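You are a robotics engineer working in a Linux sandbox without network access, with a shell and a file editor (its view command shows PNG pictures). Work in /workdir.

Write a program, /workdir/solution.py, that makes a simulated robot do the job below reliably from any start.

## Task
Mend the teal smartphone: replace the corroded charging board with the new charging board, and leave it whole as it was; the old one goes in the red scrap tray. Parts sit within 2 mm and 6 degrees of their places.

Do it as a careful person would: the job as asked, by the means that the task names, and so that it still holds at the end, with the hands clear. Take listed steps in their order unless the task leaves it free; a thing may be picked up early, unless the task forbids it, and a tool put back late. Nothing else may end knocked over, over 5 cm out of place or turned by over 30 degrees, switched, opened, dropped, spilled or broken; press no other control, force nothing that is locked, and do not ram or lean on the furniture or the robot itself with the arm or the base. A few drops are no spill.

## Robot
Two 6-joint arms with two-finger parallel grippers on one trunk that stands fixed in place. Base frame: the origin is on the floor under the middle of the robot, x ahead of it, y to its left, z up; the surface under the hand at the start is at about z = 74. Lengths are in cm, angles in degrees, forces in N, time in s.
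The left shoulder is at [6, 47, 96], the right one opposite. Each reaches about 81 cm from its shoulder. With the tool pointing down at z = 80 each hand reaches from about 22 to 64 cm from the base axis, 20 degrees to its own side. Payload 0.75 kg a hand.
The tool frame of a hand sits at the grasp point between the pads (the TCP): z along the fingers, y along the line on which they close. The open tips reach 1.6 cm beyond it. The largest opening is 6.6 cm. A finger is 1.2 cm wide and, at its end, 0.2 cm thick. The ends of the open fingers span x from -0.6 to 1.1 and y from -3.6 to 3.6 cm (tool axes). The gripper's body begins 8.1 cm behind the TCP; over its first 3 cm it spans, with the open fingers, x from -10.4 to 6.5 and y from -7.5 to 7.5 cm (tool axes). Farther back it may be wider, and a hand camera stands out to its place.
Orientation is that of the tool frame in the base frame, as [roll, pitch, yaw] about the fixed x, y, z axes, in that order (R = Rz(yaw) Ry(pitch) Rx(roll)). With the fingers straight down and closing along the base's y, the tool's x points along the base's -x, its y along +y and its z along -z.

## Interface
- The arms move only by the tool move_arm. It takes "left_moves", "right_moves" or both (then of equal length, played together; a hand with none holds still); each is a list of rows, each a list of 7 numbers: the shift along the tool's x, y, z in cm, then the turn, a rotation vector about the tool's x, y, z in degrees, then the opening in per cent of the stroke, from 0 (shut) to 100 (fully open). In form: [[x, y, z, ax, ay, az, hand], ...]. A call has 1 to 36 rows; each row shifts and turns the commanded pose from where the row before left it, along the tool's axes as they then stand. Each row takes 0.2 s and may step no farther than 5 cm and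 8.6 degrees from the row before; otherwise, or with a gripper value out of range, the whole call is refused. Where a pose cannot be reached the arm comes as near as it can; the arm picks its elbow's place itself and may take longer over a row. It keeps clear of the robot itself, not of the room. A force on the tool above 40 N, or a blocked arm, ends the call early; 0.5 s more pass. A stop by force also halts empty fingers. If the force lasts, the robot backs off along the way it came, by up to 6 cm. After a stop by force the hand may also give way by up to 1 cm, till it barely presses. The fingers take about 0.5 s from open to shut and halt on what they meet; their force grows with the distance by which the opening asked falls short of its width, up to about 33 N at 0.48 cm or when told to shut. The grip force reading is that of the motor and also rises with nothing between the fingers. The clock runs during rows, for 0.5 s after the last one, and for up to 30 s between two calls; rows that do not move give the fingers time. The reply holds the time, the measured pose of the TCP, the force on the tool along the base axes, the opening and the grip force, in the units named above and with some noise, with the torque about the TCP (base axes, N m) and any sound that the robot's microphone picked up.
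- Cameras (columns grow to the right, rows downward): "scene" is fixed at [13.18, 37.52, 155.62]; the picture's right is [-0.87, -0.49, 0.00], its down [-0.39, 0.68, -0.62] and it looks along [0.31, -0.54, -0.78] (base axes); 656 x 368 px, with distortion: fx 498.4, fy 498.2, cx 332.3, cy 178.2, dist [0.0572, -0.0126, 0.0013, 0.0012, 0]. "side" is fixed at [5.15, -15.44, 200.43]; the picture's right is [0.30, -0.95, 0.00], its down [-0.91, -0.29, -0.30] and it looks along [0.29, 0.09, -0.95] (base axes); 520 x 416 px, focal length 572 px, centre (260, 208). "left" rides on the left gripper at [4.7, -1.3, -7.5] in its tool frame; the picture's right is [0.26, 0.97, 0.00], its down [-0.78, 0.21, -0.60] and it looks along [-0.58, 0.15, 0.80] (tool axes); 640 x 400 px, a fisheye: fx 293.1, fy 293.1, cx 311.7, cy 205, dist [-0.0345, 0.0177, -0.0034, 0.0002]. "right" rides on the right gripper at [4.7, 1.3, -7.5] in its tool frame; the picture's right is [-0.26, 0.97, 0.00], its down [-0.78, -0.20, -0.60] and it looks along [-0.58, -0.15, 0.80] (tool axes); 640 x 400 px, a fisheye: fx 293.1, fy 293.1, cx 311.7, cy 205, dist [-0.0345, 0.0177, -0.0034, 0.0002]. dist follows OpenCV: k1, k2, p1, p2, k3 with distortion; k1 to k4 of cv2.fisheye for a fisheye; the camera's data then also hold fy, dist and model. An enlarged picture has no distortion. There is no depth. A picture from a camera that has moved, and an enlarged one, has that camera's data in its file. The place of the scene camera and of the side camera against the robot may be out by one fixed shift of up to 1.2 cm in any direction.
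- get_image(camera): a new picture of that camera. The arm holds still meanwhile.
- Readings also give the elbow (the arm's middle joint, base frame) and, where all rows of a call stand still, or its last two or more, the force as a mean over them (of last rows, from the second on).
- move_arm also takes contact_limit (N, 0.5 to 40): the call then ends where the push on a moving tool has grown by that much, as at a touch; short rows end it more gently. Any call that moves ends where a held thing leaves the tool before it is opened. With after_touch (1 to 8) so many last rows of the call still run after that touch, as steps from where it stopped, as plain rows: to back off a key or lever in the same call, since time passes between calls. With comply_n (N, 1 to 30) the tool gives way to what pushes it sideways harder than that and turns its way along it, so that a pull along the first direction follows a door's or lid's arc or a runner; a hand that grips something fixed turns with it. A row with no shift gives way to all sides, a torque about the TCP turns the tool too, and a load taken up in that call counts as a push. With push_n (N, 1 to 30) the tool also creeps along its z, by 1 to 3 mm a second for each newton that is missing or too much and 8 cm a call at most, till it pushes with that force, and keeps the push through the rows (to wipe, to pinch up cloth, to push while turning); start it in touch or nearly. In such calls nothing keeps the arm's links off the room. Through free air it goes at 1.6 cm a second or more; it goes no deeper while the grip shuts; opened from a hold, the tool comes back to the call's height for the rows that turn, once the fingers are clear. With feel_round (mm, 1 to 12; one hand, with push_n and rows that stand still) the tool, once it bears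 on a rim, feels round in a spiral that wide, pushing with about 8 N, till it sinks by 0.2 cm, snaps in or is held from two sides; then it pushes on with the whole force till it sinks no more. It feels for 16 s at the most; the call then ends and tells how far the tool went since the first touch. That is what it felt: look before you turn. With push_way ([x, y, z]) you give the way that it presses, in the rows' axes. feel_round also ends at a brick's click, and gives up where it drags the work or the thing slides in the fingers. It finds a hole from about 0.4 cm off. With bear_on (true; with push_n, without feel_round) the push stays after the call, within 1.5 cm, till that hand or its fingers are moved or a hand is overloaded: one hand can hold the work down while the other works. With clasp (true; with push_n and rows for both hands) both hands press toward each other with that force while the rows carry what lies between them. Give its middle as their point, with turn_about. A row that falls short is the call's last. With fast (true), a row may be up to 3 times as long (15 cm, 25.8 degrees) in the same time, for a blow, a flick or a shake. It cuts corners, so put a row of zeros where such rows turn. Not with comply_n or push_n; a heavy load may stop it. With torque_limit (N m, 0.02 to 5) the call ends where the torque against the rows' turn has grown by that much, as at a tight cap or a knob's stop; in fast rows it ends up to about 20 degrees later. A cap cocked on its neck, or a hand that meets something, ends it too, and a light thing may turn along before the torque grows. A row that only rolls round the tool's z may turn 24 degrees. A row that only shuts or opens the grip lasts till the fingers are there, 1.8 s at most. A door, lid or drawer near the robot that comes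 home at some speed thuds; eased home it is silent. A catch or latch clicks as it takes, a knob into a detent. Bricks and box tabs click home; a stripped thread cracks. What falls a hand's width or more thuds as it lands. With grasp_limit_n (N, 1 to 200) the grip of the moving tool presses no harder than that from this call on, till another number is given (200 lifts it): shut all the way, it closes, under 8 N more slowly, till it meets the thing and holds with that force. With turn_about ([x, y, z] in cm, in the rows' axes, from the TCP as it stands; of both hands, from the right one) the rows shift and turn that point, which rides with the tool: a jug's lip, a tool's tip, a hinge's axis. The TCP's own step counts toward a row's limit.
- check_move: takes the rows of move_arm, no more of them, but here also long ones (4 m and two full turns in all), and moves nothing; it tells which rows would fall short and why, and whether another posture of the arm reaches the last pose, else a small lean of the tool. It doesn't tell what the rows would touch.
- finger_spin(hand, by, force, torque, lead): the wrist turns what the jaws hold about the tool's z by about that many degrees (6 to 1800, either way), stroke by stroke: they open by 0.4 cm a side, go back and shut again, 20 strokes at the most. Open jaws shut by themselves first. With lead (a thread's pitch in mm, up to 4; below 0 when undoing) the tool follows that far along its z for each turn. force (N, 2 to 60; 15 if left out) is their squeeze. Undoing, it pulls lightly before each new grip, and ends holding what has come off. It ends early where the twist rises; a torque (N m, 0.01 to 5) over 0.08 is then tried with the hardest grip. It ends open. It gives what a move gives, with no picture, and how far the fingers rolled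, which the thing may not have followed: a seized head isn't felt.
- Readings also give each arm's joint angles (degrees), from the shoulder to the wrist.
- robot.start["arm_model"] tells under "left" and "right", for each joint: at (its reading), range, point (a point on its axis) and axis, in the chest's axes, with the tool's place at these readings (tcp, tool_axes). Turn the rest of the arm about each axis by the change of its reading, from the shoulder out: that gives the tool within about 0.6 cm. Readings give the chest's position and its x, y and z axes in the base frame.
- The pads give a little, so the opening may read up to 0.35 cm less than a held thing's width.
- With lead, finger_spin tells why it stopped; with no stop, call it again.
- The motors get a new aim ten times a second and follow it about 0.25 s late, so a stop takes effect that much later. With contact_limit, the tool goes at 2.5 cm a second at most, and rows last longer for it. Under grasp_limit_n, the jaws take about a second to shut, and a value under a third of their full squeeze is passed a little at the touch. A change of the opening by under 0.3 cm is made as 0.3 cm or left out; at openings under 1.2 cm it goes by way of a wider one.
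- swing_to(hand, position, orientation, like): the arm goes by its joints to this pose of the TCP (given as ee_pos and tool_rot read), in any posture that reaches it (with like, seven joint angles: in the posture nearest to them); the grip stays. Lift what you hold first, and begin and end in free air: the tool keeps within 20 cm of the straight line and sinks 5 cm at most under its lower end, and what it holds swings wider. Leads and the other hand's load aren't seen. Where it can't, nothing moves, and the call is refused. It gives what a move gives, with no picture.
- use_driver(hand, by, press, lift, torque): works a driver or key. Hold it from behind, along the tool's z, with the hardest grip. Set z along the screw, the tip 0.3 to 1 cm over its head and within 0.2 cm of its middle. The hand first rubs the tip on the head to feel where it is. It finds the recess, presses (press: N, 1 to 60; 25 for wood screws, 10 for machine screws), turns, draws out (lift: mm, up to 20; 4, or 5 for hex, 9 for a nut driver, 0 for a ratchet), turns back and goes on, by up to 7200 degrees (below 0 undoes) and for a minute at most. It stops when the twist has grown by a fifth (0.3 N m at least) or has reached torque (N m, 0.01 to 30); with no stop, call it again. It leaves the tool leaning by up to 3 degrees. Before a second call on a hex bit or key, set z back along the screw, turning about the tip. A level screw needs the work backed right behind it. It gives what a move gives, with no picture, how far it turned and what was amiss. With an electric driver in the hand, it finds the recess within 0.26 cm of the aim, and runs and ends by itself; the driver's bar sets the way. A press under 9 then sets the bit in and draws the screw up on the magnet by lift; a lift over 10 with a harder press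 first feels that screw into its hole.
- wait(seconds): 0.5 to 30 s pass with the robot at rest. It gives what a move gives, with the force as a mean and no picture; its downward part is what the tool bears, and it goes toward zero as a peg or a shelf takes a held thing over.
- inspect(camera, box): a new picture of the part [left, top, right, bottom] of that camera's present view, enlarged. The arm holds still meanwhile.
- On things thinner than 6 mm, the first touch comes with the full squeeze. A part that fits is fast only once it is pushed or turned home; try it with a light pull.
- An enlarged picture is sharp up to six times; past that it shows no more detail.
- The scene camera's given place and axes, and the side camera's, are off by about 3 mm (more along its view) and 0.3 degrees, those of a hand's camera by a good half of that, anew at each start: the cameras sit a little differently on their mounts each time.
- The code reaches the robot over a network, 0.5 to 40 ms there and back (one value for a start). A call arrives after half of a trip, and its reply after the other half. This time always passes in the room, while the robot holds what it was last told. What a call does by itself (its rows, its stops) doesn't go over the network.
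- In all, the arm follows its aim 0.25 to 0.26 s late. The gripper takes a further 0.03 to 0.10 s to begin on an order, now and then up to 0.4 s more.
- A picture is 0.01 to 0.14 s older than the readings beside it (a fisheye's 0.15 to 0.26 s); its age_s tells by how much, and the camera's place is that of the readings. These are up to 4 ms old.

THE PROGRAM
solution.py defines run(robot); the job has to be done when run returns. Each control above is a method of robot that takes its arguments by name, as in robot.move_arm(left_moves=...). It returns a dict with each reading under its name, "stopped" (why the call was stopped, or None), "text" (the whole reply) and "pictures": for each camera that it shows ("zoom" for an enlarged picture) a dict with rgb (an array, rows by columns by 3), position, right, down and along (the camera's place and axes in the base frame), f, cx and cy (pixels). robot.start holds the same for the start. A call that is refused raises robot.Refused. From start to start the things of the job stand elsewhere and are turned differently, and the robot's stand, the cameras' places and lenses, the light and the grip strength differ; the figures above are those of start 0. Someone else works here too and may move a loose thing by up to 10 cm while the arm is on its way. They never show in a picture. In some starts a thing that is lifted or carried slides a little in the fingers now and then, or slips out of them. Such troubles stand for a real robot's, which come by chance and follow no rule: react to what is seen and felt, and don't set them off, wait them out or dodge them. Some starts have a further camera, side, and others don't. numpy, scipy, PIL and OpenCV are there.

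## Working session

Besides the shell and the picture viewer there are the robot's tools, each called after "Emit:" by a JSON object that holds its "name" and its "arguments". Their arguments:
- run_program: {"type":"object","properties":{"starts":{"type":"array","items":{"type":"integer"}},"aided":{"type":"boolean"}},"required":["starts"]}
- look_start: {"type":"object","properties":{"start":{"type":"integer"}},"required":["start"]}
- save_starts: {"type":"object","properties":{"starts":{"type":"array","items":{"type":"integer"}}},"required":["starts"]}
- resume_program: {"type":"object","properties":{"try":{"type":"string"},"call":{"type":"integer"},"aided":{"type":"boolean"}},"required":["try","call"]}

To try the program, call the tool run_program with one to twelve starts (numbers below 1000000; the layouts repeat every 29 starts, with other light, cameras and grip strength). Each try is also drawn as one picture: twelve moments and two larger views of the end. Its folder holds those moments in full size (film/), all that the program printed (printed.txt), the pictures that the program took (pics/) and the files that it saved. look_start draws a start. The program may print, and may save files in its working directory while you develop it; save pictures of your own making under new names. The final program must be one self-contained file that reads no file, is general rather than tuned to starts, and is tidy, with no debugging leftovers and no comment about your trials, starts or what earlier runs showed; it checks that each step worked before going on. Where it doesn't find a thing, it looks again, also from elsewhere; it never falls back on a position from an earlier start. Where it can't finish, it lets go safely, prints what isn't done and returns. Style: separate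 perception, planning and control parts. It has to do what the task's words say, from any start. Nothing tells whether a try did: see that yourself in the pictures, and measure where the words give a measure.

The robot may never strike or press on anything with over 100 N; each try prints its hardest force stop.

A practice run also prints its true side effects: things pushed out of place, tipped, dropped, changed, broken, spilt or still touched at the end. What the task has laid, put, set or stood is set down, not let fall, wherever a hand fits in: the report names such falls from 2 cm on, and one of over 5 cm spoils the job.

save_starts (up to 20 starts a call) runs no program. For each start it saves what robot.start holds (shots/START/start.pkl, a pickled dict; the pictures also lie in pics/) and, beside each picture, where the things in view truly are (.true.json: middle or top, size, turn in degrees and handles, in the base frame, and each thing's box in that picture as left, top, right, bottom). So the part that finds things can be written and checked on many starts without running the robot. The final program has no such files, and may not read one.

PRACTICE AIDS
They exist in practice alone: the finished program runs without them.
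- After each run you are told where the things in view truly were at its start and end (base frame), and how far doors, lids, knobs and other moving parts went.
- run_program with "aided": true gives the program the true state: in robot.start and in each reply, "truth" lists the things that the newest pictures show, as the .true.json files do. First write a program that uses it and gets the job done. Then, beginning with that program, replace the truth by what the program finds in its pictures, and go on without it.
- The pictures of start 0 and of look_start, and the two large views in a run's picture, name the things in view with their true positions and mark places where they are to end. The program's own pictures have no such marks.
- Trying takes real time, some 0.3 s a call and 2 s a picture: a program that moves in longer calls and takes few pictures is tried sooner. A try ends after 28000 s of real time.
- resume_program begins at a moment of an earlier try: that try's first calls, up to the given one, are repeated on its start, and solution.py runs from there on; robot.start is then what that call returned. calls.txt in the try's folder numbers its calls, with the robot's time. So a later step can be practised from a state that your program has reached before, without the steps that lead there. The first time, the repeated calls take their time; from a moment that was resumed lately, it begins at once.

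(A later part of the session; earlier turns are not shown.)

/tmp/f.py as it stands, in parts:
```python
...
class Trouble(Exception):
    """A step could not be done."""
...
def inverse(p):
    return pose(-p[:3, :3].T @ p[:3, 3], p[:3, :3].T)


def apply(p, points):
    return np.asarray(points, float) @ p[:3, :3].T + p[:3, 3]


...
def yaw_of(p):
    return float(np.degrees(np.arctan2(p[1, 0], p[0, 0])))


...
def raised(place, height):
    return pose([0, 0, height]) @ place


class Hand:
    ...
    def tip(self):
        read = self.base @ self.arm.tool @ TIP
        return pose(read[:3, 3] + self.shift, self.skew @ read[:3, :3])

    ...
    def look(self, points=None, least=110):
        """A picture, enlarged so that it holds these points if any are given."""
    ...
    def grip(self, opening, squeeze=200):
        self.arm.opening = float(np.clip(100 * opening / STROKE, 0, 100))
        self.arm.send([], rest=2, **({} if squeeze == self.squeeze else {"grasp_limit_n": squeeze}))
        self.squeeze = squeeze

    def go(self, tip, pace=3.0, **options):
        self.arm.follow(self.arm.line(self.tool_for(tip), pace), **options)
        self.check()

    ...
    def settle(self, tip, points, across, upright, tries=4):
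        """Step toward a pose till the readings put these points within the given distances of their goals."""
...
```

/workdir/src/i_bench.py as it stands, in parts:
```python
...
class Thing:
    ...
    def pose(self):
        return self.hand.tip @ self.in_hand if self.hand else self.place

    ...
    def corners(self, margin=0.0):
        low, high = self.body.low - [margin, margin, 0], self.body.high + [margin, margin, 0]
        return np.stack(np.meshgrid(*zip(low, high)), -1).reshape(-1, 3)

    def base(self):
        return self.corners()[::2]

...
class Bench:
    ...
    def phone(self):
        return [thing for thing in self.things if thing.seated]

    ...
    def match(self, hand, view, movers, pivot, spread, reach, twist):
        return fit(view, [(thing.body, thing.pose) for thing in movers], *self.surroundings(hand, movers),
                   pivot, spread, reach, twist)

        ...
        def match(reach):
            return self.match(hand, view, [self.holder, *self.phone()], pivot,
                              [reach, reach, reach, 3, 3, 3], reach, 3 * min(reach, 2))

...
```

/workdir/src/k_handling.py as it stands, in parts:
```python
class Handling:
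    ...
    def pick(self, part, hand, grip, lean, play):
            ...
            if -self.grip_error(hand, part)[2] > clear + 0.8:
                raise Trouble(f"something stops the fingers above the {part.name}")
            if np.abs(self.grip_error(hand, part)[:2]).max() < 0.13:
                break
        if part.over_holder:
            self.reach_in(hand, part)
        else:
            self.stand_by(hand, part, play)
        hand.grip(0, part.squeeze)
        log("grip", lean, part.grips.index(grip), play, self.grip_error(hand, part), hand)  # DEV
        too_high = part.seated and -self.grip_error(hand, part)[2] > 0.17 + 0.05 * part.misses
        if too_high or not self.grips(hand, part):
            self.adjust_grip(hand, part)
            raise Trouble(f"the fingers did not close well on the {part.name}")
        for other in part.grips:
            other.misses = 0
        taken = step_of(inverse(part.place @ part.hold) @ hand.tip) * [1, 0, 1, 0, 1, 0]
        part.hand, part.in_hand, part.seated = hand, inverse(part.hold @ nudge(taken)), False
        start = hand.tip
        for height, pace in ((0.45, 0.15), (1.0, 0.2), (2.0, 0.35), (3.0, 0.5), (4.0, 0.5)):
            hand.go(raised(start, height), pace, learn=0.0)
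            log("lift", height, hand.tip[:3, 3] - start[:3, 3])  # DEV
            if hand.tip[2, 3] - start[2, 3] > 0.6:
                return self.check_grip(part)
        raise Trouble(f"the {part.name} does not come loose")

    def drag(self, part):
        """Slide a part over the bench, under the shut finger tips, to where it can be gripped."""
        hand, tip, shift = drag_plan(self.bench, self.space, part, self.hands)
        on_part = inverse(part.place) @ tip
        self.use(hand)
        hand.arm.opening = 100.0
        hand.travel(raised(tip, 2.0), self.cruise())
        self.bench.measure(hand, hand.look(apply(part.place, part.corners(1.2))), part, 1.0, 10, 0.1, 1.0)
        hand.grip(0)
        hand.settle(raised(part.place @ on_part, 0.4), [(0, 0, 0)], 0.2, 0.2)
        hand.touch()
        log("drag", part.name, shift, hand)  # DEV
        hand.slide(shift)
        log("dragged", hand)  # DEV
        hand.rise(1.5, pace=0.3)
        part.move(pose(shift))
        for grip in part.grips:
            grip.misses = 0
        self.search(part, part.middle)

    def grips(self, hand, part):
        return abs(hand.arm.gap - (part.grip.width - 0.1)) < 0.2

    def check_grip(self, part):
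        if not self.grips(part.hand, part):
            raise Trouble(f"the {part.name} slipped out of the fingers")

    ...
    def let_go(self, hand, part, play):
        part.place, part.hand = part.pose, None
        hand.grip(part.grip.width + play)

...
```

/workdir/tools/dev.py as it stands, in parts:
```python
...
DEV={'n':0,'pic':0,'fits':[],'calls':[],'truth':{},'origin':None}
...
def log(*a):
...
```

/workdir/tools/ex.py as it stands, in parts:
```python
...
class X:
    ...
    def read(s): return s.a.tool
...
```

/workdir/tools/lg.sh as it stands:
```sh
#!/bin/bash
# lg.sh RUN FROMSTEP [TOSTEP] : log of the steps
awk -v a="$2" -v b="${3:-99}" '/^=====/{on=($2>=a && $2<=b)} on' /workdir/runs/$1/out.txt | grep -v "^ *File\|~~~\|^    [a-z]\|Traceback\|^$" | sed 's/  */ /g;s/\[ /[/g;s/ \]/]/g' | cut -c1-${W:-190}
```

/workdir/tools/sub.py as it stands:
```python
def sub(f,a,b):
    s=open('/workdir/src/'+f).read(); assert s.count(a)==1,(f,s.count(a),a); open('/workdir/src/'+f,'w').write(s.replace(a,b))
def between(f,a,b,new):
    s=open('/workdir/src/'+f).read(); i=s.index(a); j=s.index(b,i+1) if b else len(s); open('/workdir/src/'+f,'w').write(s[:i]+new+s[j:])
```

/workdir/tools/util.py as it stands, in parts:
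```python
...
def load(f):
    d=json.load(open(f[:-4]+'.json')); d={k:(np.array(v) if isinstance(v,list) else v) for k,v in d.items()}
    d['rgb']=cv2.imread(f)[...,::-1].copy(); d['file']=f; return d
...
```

```bash
cd /workdir && for r in runs/042_start*; do awk '/^===== 7/,/^===== 8/' $r/out.txt | grep "heard\|lift" | tr '\n' ' ' | sed 's/  */ /g' | cut -c1-230; echo; done; cat tools/pv.py | head -40; python3 tools/pv.py 046_start2025 299 318 327 351
```

```text
232 lift 0.45 [0.09 0.09 0.55] 233 lift 1.0 [-0.04 -0.03 0.97] 

217 lift 0.45 [-0.07 -0.09 0.36] 218 lift 1.0 [-0.04 -0.05 0.94] 259 lift 0.45 [ 0. -0.01 0.5 ] 260 lift 1.0 [ 0.04 -0.07 0.98] 

239 lift 0.45 [-0.1 0.04 0.39] 240 lift 1.0 [-0.17 0.14 0.79] 

216 lift 0.45 [-0.03 0.06 0.26] 217 lift 1.0 [ 0.04 -0.11 1.05] 

254 lift 0.45 [-0.01 -0.07 0.66] 

220 lift 0.45 [-0.03 -0.06 0.18] 221 lift 1.0 [0.05 0.01 0.9 ] 

209 lift 0.45 [-0.01 -0.02 0.05] 210 lift 1.0 [-0.04 0.05 1.08] 251 lift 0.45 [-0.06 0.17 0.33] 252 lift 1.0 [-0.11 0.29 0.79] 

216 lift 0.45 [ 0.03 -0.08 0.4 ] 217 lift 1.0 [0. 0.04 0.81] 

230 lift 0.45 [0.02 0.02 0.48] 231 lift 1.0 [ 0.06 -0.02 1.02] 

222 lift 0.45 [-0.04 -0.05 0.33] 223 lift 1.0 [0.02 0. 1.02] 266 lift 0.45 [0.04 0.01 0.56] 267 lift 1.0 [-0.06 0.2 0.92] 

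217 lift 0.45 [0.07 0.06 0.41] 218 lift 1.0 [-0.06 0.01 0.93] 

220 lift 0.45 [-0.01 0.07 0.49] 221 lift 1.0 [-0.08 -0.01 1.08] 264 lift 0.45 [-0. 0.05 0.58] 265 lift 1.0 [-0.02 0.19 1.01] 

"""pv.py RUN call[:fit] ... : pictures of calls, with the overlay of a fit"""
exec(open('/workdir/tools/dv.py').read())
def pics(d):
    D=pickle.load(open(d+'/dev.pkl','rb'));n0=D['n']-len(D['calls'])
    cs=[n0+i+1 for i,c in enumerate(D['calls']) if c[0] in('inspect','get_image')]
    fs=[f for f in sorted(glob.glob(d+'/pics/*.png'),key=lambda f:int(os.path.basename(f).split('_')[0])) if not os.path.basename(f).startswith('000_')]
    return D,dict(zip(cs,fs[len(fs)-len(cs):]))
def body(n): return FINGERS[n] if n in(-1,1) else globals()[n]
def replay(D,F,k):
    f=D['fits'][k];v=View(load(F[f['call']]));v.pose=f['pose'];L=lambda key:[(body(n),p) for n,p in f[key] if n!='?']
    return v,f,L('movers'),L('others'),L('vague')
def drawn(v,mv,ot,vg,M,gain=1.3):
    c=inverse(v.pose);sc=[(b,c@M@p) for b,p in mv]+[(b,c@p) for b,p in ot+vg]
    return overlay(v,sc,range(len(mv)),vague=list(range(len(mv)+len(ot),len(sc))),gain=gain)
if __name__=='__main__' and len(sys.argv)>2:
    d='/workdir/runs/'+sys.argv[1];D,F=pics(d);ims=[]
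    for a in sys.argv[2:]:
        if a[0]=='f':
            v,f,mv,ot,vg=replay(D,F,int(a[1:]));im=drawn(v,mv,ot,vg,f['motion']);a+=' c%d'%f['call']
        else: im=(255*(cv2.imread(F[int(a)])/255.)**(1/1.3)).astype(np.uint8)
        cv2.putText(im,a,(5,22),0,0.8,(0,255,255),2);ims.append(im)
    n=len(ims);w=600 if n<7 else 450;c=min(n,3) if n<7 else 4
    ims=[cv2.resize(i,(w,int(w*i.shape[0]/i.shape[1])),interpolation=cv2.INTER_AREA) for i in ims];h=max(i.shape[0] for i in ims)
    ims=[np.pad(i,((0,h-i.shape[0]),(0,0),(0,0))) for i in ims];ims+=[ims[0]*0]*(-n%c)
    cv2.imwrite('/workdir/view/a.png',np.concatenate([np.concatenate(ims[i:i+c],1) for i in range(0,len(ims),c)],0))
```

View /workdir/view/a.png

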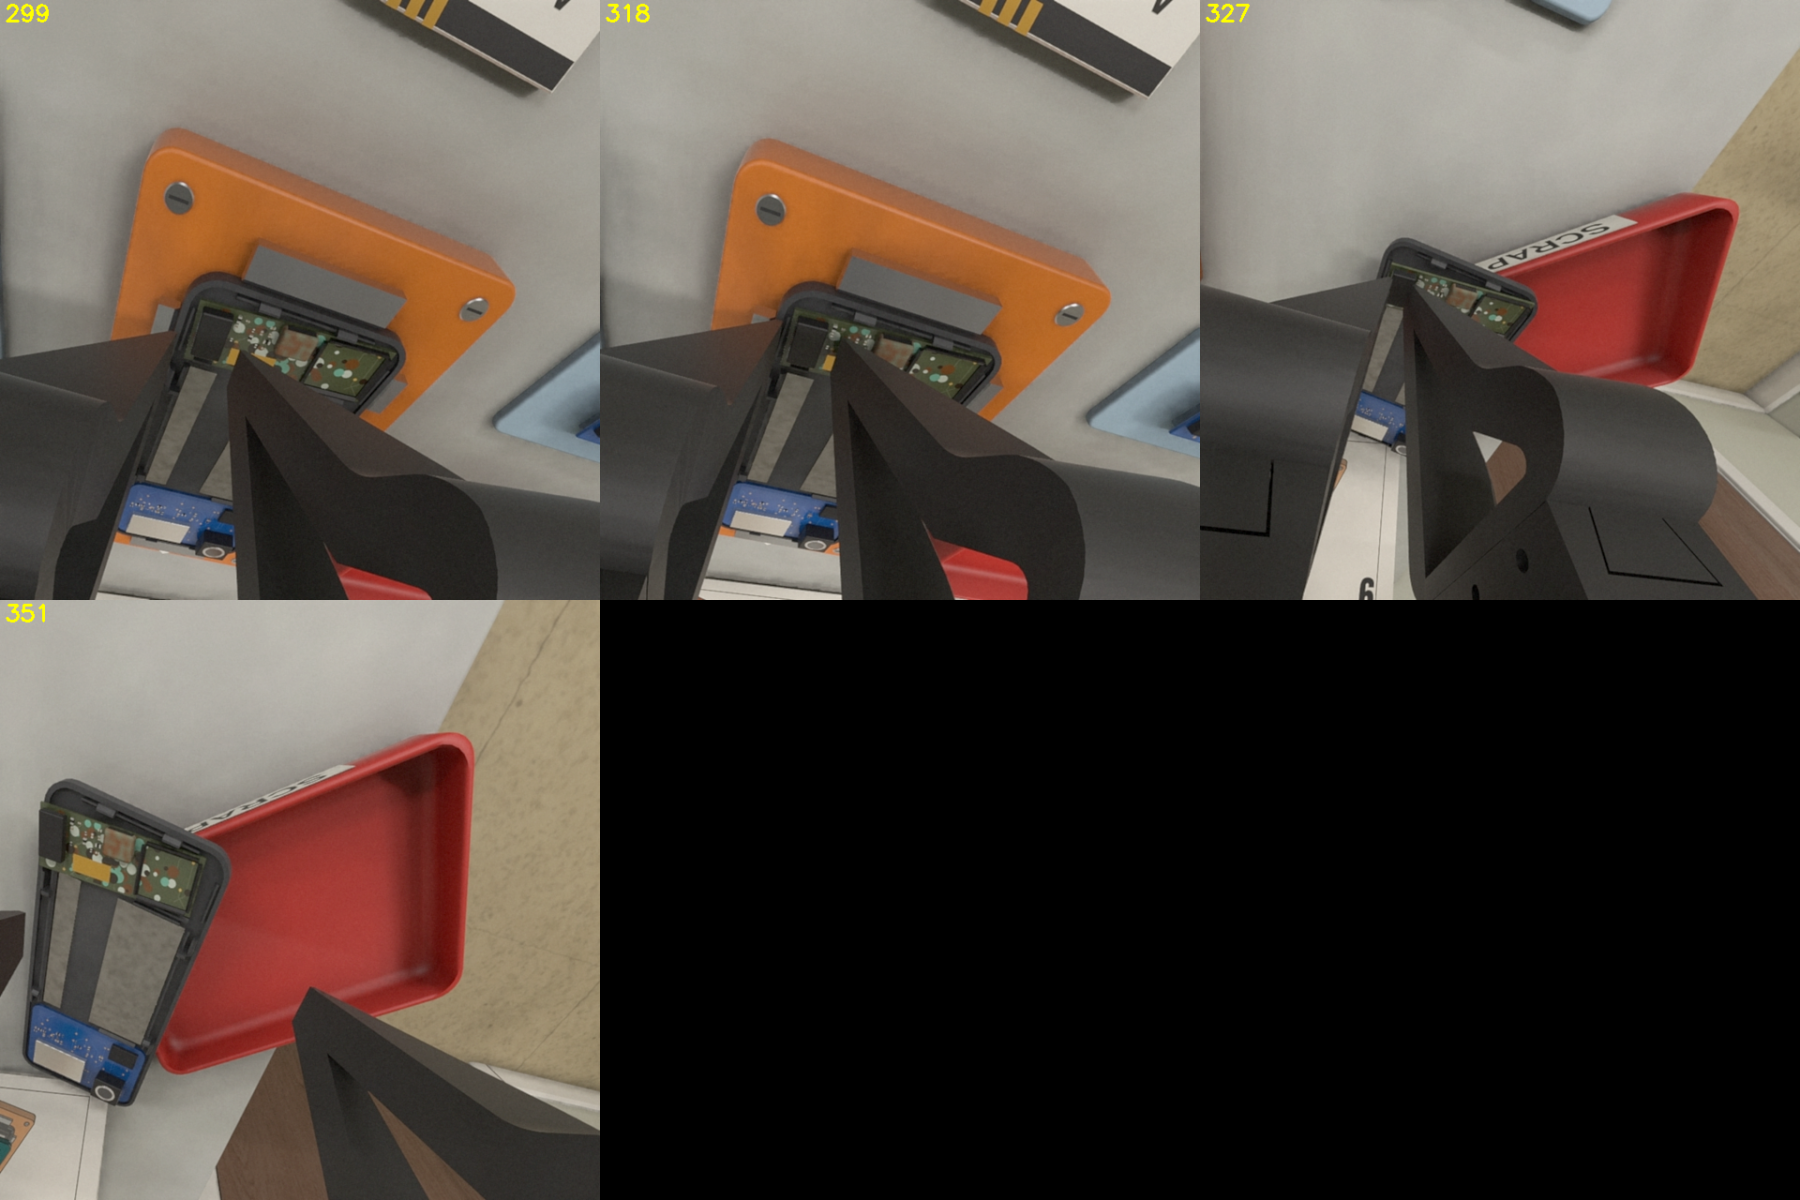

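```bash
cd /workdir && cat > /tmp/q.py <<'E'
import glob,re,collections
C=collections.Counter()
for d in sorted(glob.glob('runs/0[2-4]*_start*')):
    try: t=open(d+'/out.txt').read()
    except: continue
    parts=re.split(r'^===== (\d+) ',t,flags=re.M)
    S={int(parts[i]):parts[i+1] for i in range(1,len(parts),2)}
    for k,s in S.items():
        n=s.count('pop')
        C[k,n]+=1
        if k in(2,4,5,7,8,10,11,13) and n: print(d,k,n)
    if 6 in S:
        m=re.findall(r'old ([-\d.,]+) y(-?\d+) t(\d+)',S[6]+S.get(5,'')[:0])
        if m and (abs(int(m[-1][1]))>1 or int(m[-1][2])>0): print(d,'old',m[-1])
print(sorted(C.items()))
E
python3 /tmp/q.py; cat src/g_arm.py
```

```text
runs/029_start6 11 1
runs/046_start2023 7 1
runs/046_start2024 7 1
runs/046_start2025 7 1
runs/046_start2025 old ('-4.9,0,0.5', '4', '2')
runs/046_start2029 5 1
[((0, 0), 113), ((1, 1), 110), ((1, 2), 2), ((2, 0), 112), ((3, 1), 109), ((3, 2), 1), ((4, 0), 105), ((5, 0), 102), ((5, 1), 1), ((6, 1), 88), ((6, 2), 10), ((7, 0), 91), ((7, 1), 3), ((8, 0), 92), ((9, 0), 86), ((9, 1), 3), ((10, 0), 82), ((11, 0), 80), ((11, 1), 1), ((12, 0), 80), ((13, 0), 79), ((14, 0), 82), ((14, 1), 1)]
class Arm:
    """One soft arm.  Its joints stick within a band about their aim, so each aim is led by that band."""

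    BAND, WIDENING = np.array([0.17, 1.19, 0.3, 0.08, 0.24, 0.12]), np.array([0, 0.012, -0.011, 0, 0, 0])
    SAG, SAGGING = np.array([0, -0.6, 0, 0, 0, 0]), np.array([0, -0.025, 0, 0, 0, 0])
    TOLERANCE = np.array([0.03, 0.03, 0.08, 0.8, 0.8, 0.5])
    RELUCTANCE = np.array([3.0, 2.0, 1.5, 0.4, 0.5, 0.3])

    def __init__(self, robot, side):
        self.robot, self.side, self.chain = robot, side, Chain(robot.start, side)
        self.opening, self.offset, self.snaps = 100.0, np.zeros(6), 0
        self.note(robot.start)
        self.aim = self.tool.copy()

    def note(self, reply):
        """Take over the readings of a reply."""
        side = self.side
        rotation = Rotation.from_euler("xyz", reply[side + "_tool_rot"], degrees=True).as_matrix()
        self.tool = pose(reply[side + "_ee_pos"], rotation)
        self.joints = self.chain.solve(self.tool, np.array(reply[side + "_joint angles"])[Chain.LIVE])
        self.gap, self.force = reply[side + "_finger_gap"], np.array(reply[side + "_force"])
        self.stopped = reply.get("stopped")
        heard = " ".join(line for line in reply.get("text", "").split("\n") if line.startswith("heard"))
        self.snaps += heard.count("snap") + heard.count("click") - heard.count("pop")

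    def send(self, aims, rest=0, **options):
        """Run through these joint aims, one row for each."""
        rows = []
        for joints in aims:
            target = self.chain.forward(joints)[0]
            step = step_of(inverse(self.aim) @ target)
            for left in range(int(max(np.linalg.norm(step[:3]) / 4.5, np.linalg.norm(step[3:]) / 8) + 1), 0, -1):
                step = (step_of(inverse(self.aim) @ target) / left).round(2)
                self.aim = self.aim @ nudge(step)
                rows.append([*map(float, step), self.opening])
        rows += [[0.0] * 6 + [self.opening]] * rest
        for first in range(0, len(rows), 36):
            reply = self.robot.move_arm(**{self.side + "_moves": rows[first:first + 36]}, **options)
            self.note(reply)
            if self.stopped:
                self.aim = self.tool.copy()
                return
            if "out of reach" in reply["text"]:
                self.stopped = "stopped short of a pose out of its reach"
                self.aim = self.chain.forward(self.joints + self.lead(self.joints, np.sign(aims[-1] - self.joints)))[0]
                return

    def lead(self, joints, way):
        """How far the aims must lie beyond the joints to move them a given way; that grows with the arm's reach."""
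        reach = np.linalg.norm((apply(self.chain.forward(joints)[0], self.chain.wrist) - self.chain.shoulder)[:2])
        return self.offset + self.SAG + self.SAGGING * (reach - 44) + (self.BAND + self.WIDENING * (reach - 44)) * way

    def follow(self, path, rest=0, learn=0.5, **options):
        """Move through a list of joint positions."""
        ways = np.tanh(np.diff([self.joints, *path], axis=0) / 0.06)
        self.send([joints + self.lead(joints, way) for joints, way in zip(path, ways)], rest, **options)
        if not self.stopped:
            self.offset = np.clip(self.offset + learn * np.clip(path[-1] - self.joints, -0.8, 0.8), -1.5, 1.5)

    def line(self, goal, pace):
        """Joint positions along the straight way to a tool pose."""
        joints, end = self.joints, self.chain.posture(goal)
        count = int(max(np.linalg.norm(miss(goal, self.tool)[:3]) / pace, np.abs(end - joints)[3:].max() / 7.5) + 1)
        path = []
        for share in np.arange(1, count + 1) / count:
            between = self.chain.forward(self.joints + share * (end - self.joints))[0]
            between[:3, 3] = self.tool[:3, 3] + share * (goal[:3, 3] - self.tool[:3, 3])
            joints = self.chain.solve(between, joints)
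            path.append(joints)
        return path

    def stand_aside(self):
        """Go to a pose high on the arm's own side, out of the way of the other arm and of the cameras."""
        self.opening = 100.0
        self.follow(self.line(pose(self.chain.shoulder * [1, 0.8, 1] + [30, 0, 0], attitude()), 4.0), rest=2)

    def near(self, goal, point):
        """Joints close to the present ones that put a point of the tool where it is at the goal pose."""
        joints = self.joints.copy()
        for _ in range(3):
            tool, jacobian = self.chain.forward(joints)
            jacobian[:3] += np.radians(np.cross(jacobian[3:].T, tool[:3, :3] @ point)).T
            error = miss(goal @ pose(point), tool @ pose(point))
            joints += np.linalg.lstsq(np.r_[jacobian / self.TOLERANCE[:, None], np.diag(self.RELUCTANCE)],
                                      np.r_[error / self.TOLERANCE, self.RELUCTANCE * (self.joints - joints)],
                                      rcond=None)[0]
        return joints
```

```bash
cd /workdir && for a in "046_start2023 7" "046_start2024 7" "046_start2029 5" "029_start6 11"; do set -- $a; echo "#### $a"; W=170 tools/lg.sh $1 $2 $2 | grep -B7 -A6 "pop" | head -24; done; for r in $(grep -l "pop" runs/04[0-6]*/out.txt); do awk -v r=$r '/^===== 6/,/^===== 7/{if(/pop/)n++} END{if(n>1)print r}' $r; done
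```

```text
#### 046_start2023 7
===== 7 put the corroded board in the scrap tray call 213 real 441 cpu 37
222 pick corroded board 0.68 [-0.02 -0.02 -0.77] | r tip [-5.18 -2.05 1.33] F [-1. -1. -1.] gap 1.47 off [-0.6 0.6]
225 pick corroded board 0.0 [0.04 -0.09 0.06] | r tip [-5.29 -2.13 0.51] F [1. 0. 5.] gap 1.47 off [0.3 0.7]
226 relaxed [0.03 -0.12 0.06]
227 !! ['heard: pop'] None
227 grip 0 0 0.77 [0. -0.02 0.06] | r tip [-5.25 -2.06 0.5] F [12. 12. 3.] gap 0.63 off [-0.1 0.1]
228 !! ['heard: snap'] None
228 lift 0.45 [-0.09 -0.09 0.4]
229 lift 1.0 [-0.18 -0.13 0.93]
233 TROUBLE INJECTED slip of the corroded board
240 search corroded board [-6. 4. 7.] yaw 180.0 0.6 [-0.8 7.21 -1.14] 0.67 [4.06 8.35 -1.64] yaw 13.0
#### 046_start2024 7
===== 7 put the corroded board in the scrap tray call 250 real 606 cpu 83
258 pick corroded board 0.68 [-0.04 0.01 -0.69] | r tip [-5.16 -2.03 1.26] F [6. 7. -2.] gap 1.45 off [-0.5 0.5]
261 pick corroded board 0.0 [0.02 -0.08 0.02] | r tip [-5.27 -2.12 0.55] F [0. 1. 5.] gap 1.45 off [0.6 0.4]
262 relaxed [0.07 -0.12 0.05]
263 !! ['heard: pop'] None
263 grip 0 0 0.77 [0.08 -0.01 0.04] | r tip [-5.33 -2.06 0.52] F [7. 11. 1.] gap 0.62 off [-0.2 0.4]
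264 !! ['heard: snap'] None
264 lift 0.45 [-0.06 -0.05 0.26]
265 lift 1.0 [-0.07 -0.03 0.89]
269 spot check corroded board 814 0 0
273 set corroded board 0.22 | r tip [-12.56 -0.03 -1.03] F [-1. -0. 10.] gap 0.64 off [1.3 0.7]
#### 046_start2029 5
===== 5 take out the battery call 167 real 397 cpu 32
171 fit#128 BATTERY r0.4 0.61/273 [0.1 -0.21 0.07] [-0. 0.5 -4.5] 0.1s
175 pick battery 0.68 [-0.07 0. -0.8] | r tip [-0.67 -0.24 1.55] F [-15. -17. 2.] gap 5.18 off [-0. 0.3]
180 pick battery 0.0 [-0.06 -0.06 0.04] | r tip [-0.67 -0.3 0.73] F [-14. -16. 4.] gap 5.18 off [0.4 0.1]
181 relaxed [-0.07 -0.04 0.04]
182 grip 5 0 0.8 [-0.07 -0.02 0.04] | r tip [-0.67 -0.27 0.73] F [-4. -4. 1.] gap 4.29 off [-0.2 0.1]
183 !! ['heard: pop'] None
183 lift 0.45 [-0.1 0.01 0.05]
184 !! ['heard: snap'] None
184 lift 1.0 [-0.22 -0.08 0.51]
185 lift 2.0 [-0.2 -0.13 1.49]
189 spot check battery 3870 0 0
194 set battery -0.14 | r tip [-16.43 2.12 -1.31] F [-8. -19. 16.] gap 4.29 off [1.6 0.3]
#### 029_start6 11
345 lift 1.0 [0.09 0.03 1.17]
348 fit#233 HOLDER r0.1 0.55/429 [-0. -0. -0.01] [0.1 0.1 -0.] 0.0s
348 seat loudspeaker [-0.01 0.17 1.18] 0.17 [0.14 -0.01 0.25 0. 0.65 0.03]
350 fit#237 HOLDER r0.1 0.51/427 [0. -0. -0.01] [0.1 0. -0.] 0.0s
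350 seat loudspeaker [0.04 -0.05 0.77] 0.06 [0.14 -0.01 0.25 0.01 0.65 0.02]
354 fit#241 HOLDER r0.1 0.58/420 [0. -0. -0.] [0.1 0. -0.] 0.0s
354 seat loudspeaker [0.02 0.05 0.24] 0.06 [0.15 -0.01 0.25 0.01 0.66 0.27]
355 !! ['heard: pop'] None
356 !! ['heard: snap'] None
359 side 180.0 1 [-0.02 -0.09 -0.] 1.71 0.0
361 side 90.0 2 [-0.06 -0.19 0.] 4.17 0.01
361 tilt 0.8 [-0.34 1.02 4.36]
361 tilt 0.79 [-0.33 1.82 4.73]
361 check loudspeaker True [-0.12 -0.07 0.12] 0.22 0.14
runs/041_start2004/out.txt
```

```bash
cd /workdir && for r in runs/0[2-4]*_start*; do [ -f $r/out.txt ] && awk -v r=$r '/^===== (1|3|6) /{on=1;s="";n=0;k=$2} /^===== (2|4|7) /{if(on&&n>1)print r,k,s;on=0} on&&/heard/{x=$0;gsub(/.*heard: |\x27.*/,"",x);s=s" "$1":"x; n+=gsub(/pop/,"pop",x)} on&&/TROUBLE/{s=s" T"}' $r/out.txt; done; grep -h "heard" runs/04*/out.txt | sed 's/.*!! //' | sort | uniq -c | sort -rn | head; cat tools/sub.py; cat tools/mk.sh
```

```text
runs/029_start14 1  19:pop, pop T
runs/029_start2 3  88:pop 89:pop, snap
runs/031_start13 6  155:pop 156:snap T 158:pop
runs/032_start137 6  153:pop 154:snap 155:pop
runs/037_start150 6  163:pop 164:snap 165:pop
runs/038_start157 6  188:pop 189:snap T 191:pop
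runs/038_start166 6  189:pop 190:snap 191:pop
runs/039_start164 6  223:pop 224:snap 225:pop
runs/039_start166 6  173:pop 174:snap 175:pop
runs/039_start168 6  209:pop 210:snap 211:pop
runs/039_start170 1  38:pop, pop 39:snap
runs/039_start171 6  199:pop 200:snap 201:pop
runs/041_start2004 6  197:pop 198:snap 199:pop
    110 ['heard: pop'] None
     88 ['heard: snap'] None
      1 ['heard: snap', 'stopped in row 3 (left hand): the force on the tool passed its limit at 40 N (the readings are from after the stop); the commanded pose is now the measured one'] stopped in row 3 (left hand): the force on the tool passed its limit at 40 N (the readings are from after the stop); the commanded pose is now the measured one
def sub(f,a,b):
    s=open('/workdir/src/'+f).read(); assert s.count(a)==1,(f,s.count(a),a); open('/workdir/src/'+f,'w').write(s.replace(a,b))
def between(f,a,b,new):
    s=open('/workdir/src/'+f).read(); i=s.index(a); j=s.index(b,i+1) if b else len(s); open('/workdir/src/'+f,'w').write(s[:i]+new+s[j:])
#!/bin/bash
cat src/[a-y]_*.py tools/dev.py $1 > solution.py
```

```bash
cd /workdir && for a in "041_start2004 6" "039_start171 6" "039_start168 6" "038_start157 6" "039_start170 1" "029_start14 1"; do set -- $a; echo "#### $a"; W=150 tools/lg.sh $1 $2 $2 | grep -A7 " grip " | head -9; done
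```

```text
#### 041_start2004 6
197 grip 15 0 0.8 [-0.03 0.02 -0.06] | r tip [2.83 -0.78 0.69] F [2. 1. 0.] gap 1.28 off [-1.1 0.5]
198 !! ['heard: snap'] None
198 lift 0.45 [-0.06 -0.03 0.04]
199 !! ['heard: pop'] None
199 lift 1.0 [-0.07 -0.02 0.82]
203 spot check link cable 2963 0 28
208 set link cable 0.02 | r tip [-15.81 -6.53 -0.99] F [-6. -9. 15.] gap 1.28 off [1.7 -0.]
214 resembles link cable 0.95
#### 039_start171 6
199 grip 10 0 0.8 [0.05 -0.05 -0.01] | r tip [2.71 -0.84 0.6] F [-3. -4. 1.] gap 1.27 off [-0.3 0.2]
200 !! ['heard: snap'] None
200 lift 0.45 [-0. -0.01 0.1]
201 !! ['heard: pop'] None
201 lift 1.0 [-0. -0.04 0.99]
205 spot check link cable 2695 0 394
209 set link cable 0.0 | r tip [-10.44 -16.87 -1.1] F [-7. -6. 14.] gap 1.27 off [1.6 0.]
215 resembles link cable 0.93
#### 039_start168 6
209 grip 15 0 0.8 [0.02 -0.06 0.02] | r tip [2.77 -0.85 0.61] F [-5. -5. 2.] gap 1.29 off [-0.2 0.3]
210 !! ['heard: snap'] None
210 lift 0.45 [-0.09 -0.01 0.03]
211 !! ['heard: pop'] None
211 lift 1.0 [-0.14 -0.25 0.56]
212 lift 2.0 [-0.14 -0.22 1.75]
216 spot check link cable 2844 0 357
221 set link cable -0.01 | r tip [-10.38 -16.66 -1.1] F [-6. -5. 15.] gap 1.29 off [1.8 0.1]
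#### 038_start157 6
188 grip 20 0 0.8 [-0.06 0. -0.04] | l tip [2.88 -0.8 0.71] F [-11. 13. -1.] gap 1.27 off [-0.6 0.5]
189 !! ['heard: snap'] None
189 lift 0.45 [-0.07 0.05 0.07]
190 !! ['stopped in row 3 (left hand): the force on the tool passed its limit at 40 N (the readings are from after the stop); the commanded pose is no
190 TROUBLE the left arm stopped: stopped in row 3 (left hand): the force on the tool passed its limit at 40 N (the readings are from after the stop);
191 !! ['heard: pop'] None
194 spot check link cable 2971 0 0
199 set link cable 0.05 | l tip [-16.88 6.38 -0.94] F [-4. 8. 13.] gap 1.27 off [2.1 -0.2]
#### 039_start170 1
38 grip 15 0 0.8 [0.04 0.08 -0.01] | r tip [-1.39 0.08 0.89] F [11. 16. 1.] gap 5.71 off [-0.7 -0.1]
39 !! ['heard: snap'] None
39 lift 0.45 [-0.03 -0.12 0.49]
40 lift 1.0 [0.04 0.03 1.11]
44 spot check back cover 6817 0 0
48 set back cover 0.04 | r tip [-18.59 -3.65 -0.93] F [-6. -6. 11.] gap 5.71 off [1.5 -0.]
54 resembles back cover 0.94
54 lies back cover [-17. -3.72 -0.97] 0.92 0.38
#### 029_start14 1
17 grip 0 [-0.06 -0.03 -0.03] | l tip [-1.45 -0.03 0.68] F [-2. 1. 5.] gap 5.74 off [0.1 0.7]
18 lift 0.45 [-0.01 0.02 0.03]
19 !! ['heard: pop, pop'] None
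19 lift 1.0 [-0.16 0.16 0.76]
22 spot check back cover 6845 0 0
26 set back cover 0.45 | l tip [-14.49 -1.38 -0.73] F [-6. 10. 13.] gap 5.74 off [1.2 0.2]
27 spot back cover [-13.5 14.5 -0.92] 90.0 [0]
30 spot check back cover 6574 0 0
```

```bash
cd /workdir && cp -r src /tmp/src_046 && cat > /tmp/e.py <<'E'
exec(open('/workdir/tools/sub.py').read())
sub('k_handling.py','''        hand.grip(0, part.squeeze)
        log("grip"''','''        snaps = hand.arm.snaps - bool(part.seated and part.presses)
        hand.grip(0, part.squeeze)
        log("grip"''')
between('k_handling.py','''        start = hand.tip
        for height, pace in ((0.45''','''    def drag(''','''        start = hand.tip
        for twist in (0, 4, -4, None):
            self.lift(part)
            if hand.arm.snaps >= snaps or self.frame_stays(hand):
                return self.check_grip(part)
            hand.go(start, 0.2, learn=0.0)
            log("back", hand.tip[:3, 3] - start[:3, 3], hand)  # DEV
            if twist is not None:
                square = self.bench.frame.place @ pose(part.grip.point, yaw=twist) @ pose(-part.grip.point)
                hand.settle(raised(square @ inverse(part.in_hand), 0.05), apply(part.in_hand, part.base()), 0.1, 0.2, 3)
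                log("squared", hand.tip[:3, 3] - start[:3, 3], yaw_of(part.pose), hand)  # DEV
        self.let_go(hand, part, play)
        raise Trouble(f"the {part.name} sticks in the frame")

    def lift(self, part):
        hand, start = part.hand, part.hand.tip
        for height, pace in ((0.45, 0.15), (1.0, 0.2), (2.0, 0.35), (3.0, 0.5), (4.0, 0.5)):
            hand.go(raised(start, height), pace, learn=0.0)
            log("lift", height, hand.tip[:3, 3] - start[:3, 3])  # DEV
            if hand.tip[2, 3] - start[2, 3] > 0.6:
                return
        raise Trouble(f"the {part.name} does not come loose")

    def frame_stays(self, hand):
        """Look whether the phone's frame, which was heard to leave its catch, is still in the holder."""
        bench = self.bench
        view = hand.look(bench.holder.corners())
        result = bench.match(hand, view, [bench.holder], np.eye(4), [0.3, 0.3, 0.3, 3, 3, 3], 0.3, 1)
        view.pose = inverse(result.motion) @ view.pose
        result = bench.match(hand, view, bench.phone(), bench.frame.place, [0.1, 0.1, 0.01, 0.01, 0.01, 0.5], 0.15, 0)
        log("frame stays", result.support, result.count)  # DEV
        return result.support > 0.5

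''')
E
python3 /tmp/e.py && tools/mk.sh && echo '{"resume":"046_start2025/s7.pkl","stop":8}' > dev.json
```

```text
(no output)
```

Emit:
{"name": "resume_program", "arguments": {"try": "046_start2025", "call": 289, "aided": true}}

```text
start 2025: the program ran to its end; ended at 435 s after 79 calls; force stops 0; side effects: none; picture: runs/047_start2025/film.png
truly, at the start (base frame, cm): new charging board middle [38.0, 13.0, 75.3], turned -90.0 degrees; smartphone frame middle [43.8, 0.5, 76.0], turned -90.0 degrees; teal back cover middle [43.8, 0.5, 76.3], turned -90.0 degrees; scrap top [48.5, 14.5, 74.4], turned -90.0 degrees; display module middle [40.5, -26.2, 75.3], turned -90.0 degrees; red scrap tray middle [48.5, 14.5, 75.1], turned -90.0 degrees; earpiece capsule middle [40.5, -32.3, 75.3], turned -90.0 degrees; round loudspeaker middle [51.0, -26.2, 75.4], turned -90.0 degrees; white torch lamp middle [40.5, -37.0, 75.4], turned -90.0 degrees; grey chassis middle [53.0, -34.0, 75.7], turned -90.0 degrees; rubber keypad middle [40.5, -43.0, 75.4], turned -90.0 degrees; smartphone leaflet middle [71.2, -3.5, 87.3], turned -84.0 degrees
truly, at the end (base frame, cm): new charging board middle [38.0, 13.0, 75.3], turned -90.0 degrees; white battery middle [30.0, 0.7, 74.2], turned -91.0 degrees; square loudspeaker middle [24.8, 10.4, 74.4], turned -90.0 degrees; charging coil middle [28.9, -10.0, 74.3], turned 180.0 degrees; smartphone frame middle [43.8, 0.9, 76.2], turned -89.0 degrees; amber link cable middle [28.9, -4.9, 74.2], turned -90.0 degrees; connector guard middle [35.8, 20.8, 74.2], turned -1.0 degrees; teal back cover middle [30.4, 15.4, 74.5], turned 2.0 degrees; corroded charging board middle [48.4, 14.0, 74.6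], turned -88.0 degrees; scrap top [48.5, 14.4, 74.4], turned -90.0 degrees; red scrap tray middle [48.5, 14.4, 75.1], turned -90.0 degrees; white torch lamp middle [40.5, -37.0, 75.4], turned -90.0 degrees; rubber keypad middle [40.5, -43.0, 75.4], turned -90.0 degrees; earpiece capsule middle [40.5, -32.3, 75.3], turned -90.0 degrees; display module middle [40.5, -26.2, 75.3], turned -90.0 degrees; smartphone leaflet middle [71.2, -3.5, 87.3], turned -84.0 degrees
Trying again: the corroded board sticks in the frame.
```

```bash
cd /workdir && W=170 tools/lg.sh 047_start2025 7 8
```

```text
===== 7 put the corroded board in the scrap tray call 289 real 0 cpu 1
299 pick corroded board 0.68 [-0.04 -0.01 -0.66] | l tip [-4.87 -2.04 1.3] F [5. -7. -3.] gap 1.47 off [-1.4 0.3]
303 pick corroded board 0.0 [-0.01 0.06 -0.02] | l tip [-4.9 -1.97 0.66] F [1. -4. 4.] gap 1.47 off [0.3 0.2]
304 relaxed [0.04 0.11 -0.05]
305 grip 15 0 0.77 [0.02 0.01 -0.09] | l tip [-4.93 -2.02 0.73] F [-4. 4. 1.] gap 0.62 off [-0.4 0.4]
306 !! ['heard: pop'] None
306 lift 0.45 [-0.03 0.04 0.2]
307 lift 1.0 [-0.01 0.01 0.82]
309 fit#13 FRAME r0.1 0.07/159 [0. -0.02 0.] [0. -0. 0.] 0.0s
309 frame stays 0.07 159
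310 back [-0.01 -0.05 0.23] | l tip [-4.94 -2.07 0.96] F [-13. 23. 8.] gap 0.62 off [0.5 0.5]
313 squared [-0.04 0.02 0.08] 0.28 | l tip [-4.96 -2. 0.81] F [11. -17. -4.] gap 0.62 off [-1.8 0.7]
314 lift 0.45 [-0.04 0.04 0.12]
315 lift 1.0 [-0.07 0.03 0.84]
317 fit#15 FRAME r0.1 0.04/127 [0. -0.02 -0.] [0. 0. 0.] 0.0s
317 frame stays 0.04 127
318 back [-0.14 0.04 0.22] | l tip [-5.06 -1.98 0.95] F [-11. 19. 6.] gap 0.62 off [0.8 -0.2]
321 squared [-0.12 0.05 0.03] 3.44 | l tip [-5.05 -1.97 0.76] F [0. 3. -4.] gap 0.62 off [-1. 0.3]
322 lift 0.45 [-0.11 -0. 0.45]
323 lift 1.0 [-0.21 0.17 0.68]
325 fit#17 FRAME r0.1 0.13/124 [0.01 -0.01 0.] [0. 0. 0.] 0.0s
325 frame stays 0.13 124
326 back [-0.15 0. 0.26] | l tip [-5.08 -2.02 0.99] F [-12. 20. 9.] gap 0.62 off [0.9 -0.3]
329 squared [-0.06 0.13 0.17] -3.59 | l tip [-4.99 -1.89 0.9] F [10. -16. 6.] gap 0.62 off [-0.8 0.6]
330 lift 0.45 [-0.19 -0.07 0.2]
331 lift 1.0 [-0.14 -0.12 0.9]
333 fit#19 FRAME r0.1 0.42/118 [0.02 0.03 0.] [-0. -0. 0.] 0.0s
333 frame stays 0.42 118
334 back [-0.15 -0.08 0.15] | l tip [-5.08 -2.1 0.88] F [-13. 25. 8.] gap 0.62 off [1.1 -0.4]
335 TROUBLE the corroded board sticks in the frame
339 fit#22 HOLDER r0.1 0.06/573 [0. 0. -0.01] [0. 0.2 -0.] 0.0s
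343 fit#27 HOLDER r0.1 0.16/482 [0. 0. -0.] [0. 0.1 -0.1] 0.0s
343 fit#29 OLD_BOARD r0.1 0.36/183 [0.04 -0.01 -0.01] [-0.1 0. -0.3] 0.0s
343 fit#30 OLD_BOARD r0.1 0.60/184 [0.12 0.04 -0.17] [0.2 0.6 -0.9] 0.0s
343 pick corroded board 0.68 [0.07 -0.15 -0.96] | l tip [-4.95 -2.46 1.52] F [-5. 10. -2.] gap 1.52 off [-1. 0.5]
346 fit#33 HOLDER r0.1 0.16/480 [-0. 0.01 0.] [0.1 0.1 -0.1] 0.0s
346 fit#36 OLD_BOARD r0.1 0.51/35 [-0.02 0.01 -0.04] [0.4 -0.1 -0.1] 0.0s
346 pick corroded board 0.68 [-0.06 -0.02 -0.7] | l tip [-4.84 -2.34 1.25] F [-7. 11. 4.] gap 1.52 off [0.4 -0.]
350 fit#38 HOLDER r0.1 0.20/473 [-0. 0. 0.] [0. -0. -0.] 0.0s
350 fit#40 OLD_BOARD r0.1 0.59/147 [0.02 0. -0.01] [-0. -0. -0.2] 0.0s
350 pick corroded board 0.0 [-0.01 -0.07 -0.03] | l tip [-4.9 -2.4 0.58] F [-9. 16. 3.] gap 1.52 off [0.3 -0.1]
351 relaxed [0. -0.02 -0.07]
352 grip 15 0 0.77 [-0.03 0. -0.17] | l tip [-4.87 -2.32 0.71] F [-12. 21. 0.] gap 0.62 off [-0.5 0.5]
353 lift 0.45 [0.06 -0.06 0.53]
354 lift 1.0 [0.01 0.06 0.9]
362 set corroded board -0.26 | l tip [4.81 11.07 -0.53] F [-7. 7. 10.] gap 0.62 off [1.2 0.4]
368 fit#43 OLD_BOARD r0.7 0.37/367 [0.06 -0.31 0.06] [-0.4 -0. 1.4] 0.1s
368 resembles corroded board 0.62
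368 lies corroded board [4.94 12.76 -0.89] 0.9 3.56
 T new -5.8,12.5,-0.1 y0 t0 z-0.3 | frame 0,0.4,0.8 y1 t4 z0.0 | cover -13.4,14.9,-0.9 y92 t0 z-1.4 | tray 4.7,13.9,-0.3 y0 t0 z-1.4 | old 4.6,13.5,-0.8 y2 t0 z-1.0
END call 368 real 126
```

```bash
cd /workdir && cat > /tmp/q.py <<'E'
import pickle,sys
D=pickle.load(open('/workdir/runs/'+sys.argv[1]+'/dev.pkl','rb'));n0=D['n']-len(D['calls'])
last=None
for i,(n,k,r) in enumerate(D['calls']):
    for t in r.get('truth',[]):
        if t['name'] in sys.argv[2:]:
            x=(t['name'],t['centre'],t['yaw'],t['tilt'],t['foot_top_z'])
            if x!=globals().get('l'+t['name']): print(n0+i+1,n,*x)
            globals()['l'+t['name']]=x
E
python3 /tmp/q.py 046_start2025 "corroded charging board" "smartphone frame" | head -20; echo; python3 /tmp/q.py 047_start2025 "corroded charging board" "smartphone frame"; python3 tools/pv.py 046_start2025 222 238 255 258 269 299
```

```text
1 move_arm smartphone frame [43.8, 0.5, 76.0] -90.0 0 [75.4, 76.5]
90 inspect corroded charging board [38.8, 0.5, 75.9] -90.0 0 [75.7, 76.2]
172 move_arm corroded charging board [38.8, 0.5, 75.9] -85.0 5 [75.6, 76.3]
210 move_arm corroded charging board [38.8, 0.5, 75.9] -85.0 4 [75.6, 76.3]
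211 move_arm corroded charging board [38.9, 0.5, 75.9] -86.0 3 [75.6, 76.2]
236 move_arm corroded charging board [38.9, 0.5, 75.9] -86.0 4 [75.6, 76.3]
241 move_arm corroded charging board [38.9, 0.5, 75.9] -86.0 3 [75.6, 76.2]
244 move_arm corroded charging board [38.9, 0.5, 75.9] -86.0 2 [75.6, 76.2]
315 move_arm corroded charging board [38.9, 0.5, 75.9] -86.0 3 [75.6, 76.2]
321 move_arm corroded charging board [38.9, 0.5, 75.9] -87.0 3 [75.6, 76.2]
322 move_arm smartphone frame [43.8, 0.5, 76.3] -90.0 2 [75.5, 77.0]
322 move_arm corroded charging board [38.8, 0.5, 76.4] -87.0 5 [76.1, 76.7]
323 move_arm smartphone frame [43.8, 0.6, 77.4] -91.0 2 [76.6, 78.2]
323 move_arm corroded charging board [38.9, 0.6, 77.5] -87.0 5 [77.2, 77.9]
324 move_arm smartphone frame [43.9, 0.5, 78.0] -91.0 2 [77.2, 78.9]
324 move_arm corroded charging board [38.9, 0.5, 78.2] -87.0 5 [77.8, 78.5]
325 move_arm smartphone frame [53.3, 14.9, 77.1] -93.0 10 [75.4, 78.8]
325 move_arm corroded charging board [48.4, 15.1, 78.0] -90.0 18 [77.4, 78.5]
326 wait smartphone frame [53.4, 15.0, 76.5] -94.0 16 [74.3, 78.7]
326 wait corroded charging board [48.4, 15.1, 77.9] -90.0 18 [77.3, 78.5]

290 move_arm smartphone frame [43.8, 0.5, 76.0] -90.0 0 [75.4, 76.5]
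293 inspect corroded charging board [38.9, 0.5, 75.9] -86.0 2 [75.6, 76.2]
302 wait corroded charging board [38.9, 0.5, 75.9] -86.0 4 [75.6, 76.3]
304 move_arm corroded charging board [38.9, 0.5, 75.9] -86.0 2 [75.6, 76.2]
305 move_arm corroded charging board [38.9, 0.5, 75.9] -86.0 3 [75.6, 76.2]
306 move_arm smartphone frame [43.8, 0.5, 76.2] -90.0 0 [75.6, 76.8]
306 move_arm corroded charging board [38.8, 0.5, 76.1] -87.0 3 [75.8, 76.4]
307 move_arm smartphone frame [43.8, 0.5, 76.8] -90.0 1 [76.2, 77.4]
307 move_arm corroded charging board [38.9, 0.5, 76.7] -87.0 3 [76.4, 77.0]
308 wait corroded charging board [38.9, 0.5, 76.8] -87.0 3 [76.5, 77.0]
310 move_arm smartphone frame [43.8, 0.5, 76.2] -90.0 1 [75.6, 76.8]
310 move_arm corroded charging board [38.9, 0.4, 76.1] -86.0 3 [75.8, 76.4]
311 move_arm smartphone frame [43.8, 0.5, 76.1] -90.0 1 [75.5, 76.7]
311 move_arm corroded charging board [38.9, 0.5, 76.0] -87.0 3 [75.7, 76.3]
312 move_arm smartphone frame [43.8, 0.5, 76.1] -90.0 1 [75.5, 76.8]
312 move_arm corroded charging board [38.9, 0.5, 76.0] -88.0 3 [75.7, 76.3]
314 move_arm smartphone frame [43.8, 0.5, 76.1] -90.0 1 [75.5, 76.7]
314 move_arm corroded charging board [38.9, 0.5, 76.1] -88.0 3 [75.8, 76.4]
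315 move_arm smartphone frame [43.8, 0.4, 76.8] -91.0 1 [76.2, 77.4]
315 move_arm corroded charging board [38.9, 0.5, 76.8] -89.0 3 [76.5, 77.1]
316 wait smartphone frame [43.8, 0.4, 76.9] -91.0 1 [76.2, 77.5]
318 move_arm smartphone frame [43.8, 0.5, 76.2] -90.0 0 [75.6, 76.8]
318 move_arm corroded charging board [38.8, 0.5, 76.2] -88.0 3 [75.8, 76.5]
319 move_arm smartphone frame [43.8, 0.5, 76.1] -90.0 1 [75.4, 76.8]
319 move_arm corroded charging board [38.8, 0.5, 76.0] -88.0 2 [75.6, 76.3]
320 move_arm smartphone frame [43.8, 0.5, 76.1] -90.0 2 [75.4, 76.9]
320 move_arm corroded charging board [38.8, 0.5, 76.0] -88.0 2 [75.7, 76.3]
321 move_arm smartphone frame [43.8, 0.5, 76.1] -90.0 1 [75.4, 76.9]
321 move_arm corroded charging board [38.8, 0.5, 76.0] -87.0 2 [75.7, 76.3]
322 move_arm smartphone frame [43.6, 0.6, 76.6] -90.0 2 [75.8, 77.4]
322 move_arm corroded charging board [38.7, 0.6, 76.4] -87.0 3 [76.1, 76.7]
323 move_arm smartphone frame [43.6, 0.7, 76.9] -90.0 2 [76.1, 77.7]
323 move_arm corroded charging board [38.6, 0.7, 76.7] -87.0 3 [76.4, 77.0]
324 wait smartphone frame [43.7, 0.9, 76.2] -87.0 3 [75.5, 76.9]
324 wait corroded charging board [38.6, 0.6, 76.8] -87.0 3 [76.5, 77.1]
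326 move_arm smartphone frame [43.8, 0.9, 76.2] -87.0 3 [75.5, 76.9]
326 move_arm corroded charging board [38.7, 0.5, 76.4] -86.0 6 [75.9, 76.9]
327 move_arm smartphone frame [43.8, 0.9, 76.2] -88.0 4 [75.4, 77.0]
327 move_arm corroded charging board [39.0, 0.6, 76.4] -92.0 6 [75.8, 76.9]
328 move_arm corroded charging board [39.0, 0.6, 76.4] -92.0 7 [75.8, 76.9]
329 move_arm corroded charging board [39.0, 0.6, 76.4] -92.0 6 [75.8, 76.9]
330 move_arm corroded charging board [38.8, 0.5, 76.5] -93.0 6 [76.0, 77.1]
331 move_arm corroded charging board [38.9, 0.5, 77.2] -93.0 6 [76.7, 77.7]
332 wait corroded charging board [38.9, 0.5, 77.3] -93.0 6 [76.7, 77.8]
334 move_arm corroded charging board [38.7, 0.4, 76.3] -87.0 5 [75.8, 76.7]
335 move_arm corroded charging board [38.8, 0.5, 76.2] -89.0 3 [75.8, 76.5]
336 move_arm smartphone frame [43.8, 0.9, 76.2] -89.0 4 [75.4, 77.0]
336 move_arm corroded charging board [38.8, 0.5, 76.2] -89.0 2 [75.8, 76.5]
352 move_arm corroded charging board [38.8, 0.5, 76.3] -89.0 3 [75.9, 76.7]
353 move_arm corroded charging board [38.9, 0.4, 76.8] -89.0 3 [76.4, 77.2]
354 move_arm corroded charging board [38.8, 0.5, 77.2] -89.0 3 [76.8, 77.6]
355 move_arm corroded charging board [38.8, 0.7, 78.9] -89.0 3 [78.5, 79.3]
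356 move_arm corroded charging board [48.2, 15.3, 78.9] -88.0 16 [78.1, 79.6]
357 wait corroded charging board [48.2, 15.3, 78.9] -88.0 16 [78.2, 79.6]
359 move_arm corroded charging board [48.4, 14.0, 76.4] -88.0 15 [75.7, 77.1]
360 move_arm corroded charging board [48.6, 13.8, 75.8] -88.0 15 [75.2, 76.5]
361 move_arm corroded charging board [48.4, 14.0, 75.1] -88.0 16 [74.4, 75.8]
362 move_arm corroded charging board [48.4, 14.0, 75.0] -88.0 15 [74.4, 75.7]
363 move_arm corroded charging board [48.4, 14.0, 75.1] -88.0 14 [74.4, 75.7]
364 move_arm corroded charging board [48.4, 14.0, 74.6] -88.0 0 [74.4, 74.9]Traceback (most recent call last):
  File "/workdir/tools/pv.py", line 20, in <module>
    else: im=(255*(cv2.imread(F[int(a)])/255.)**(1/1.3)).astype(np.uint8)
                              ~^^^^^^^^
KeyError: 222
```

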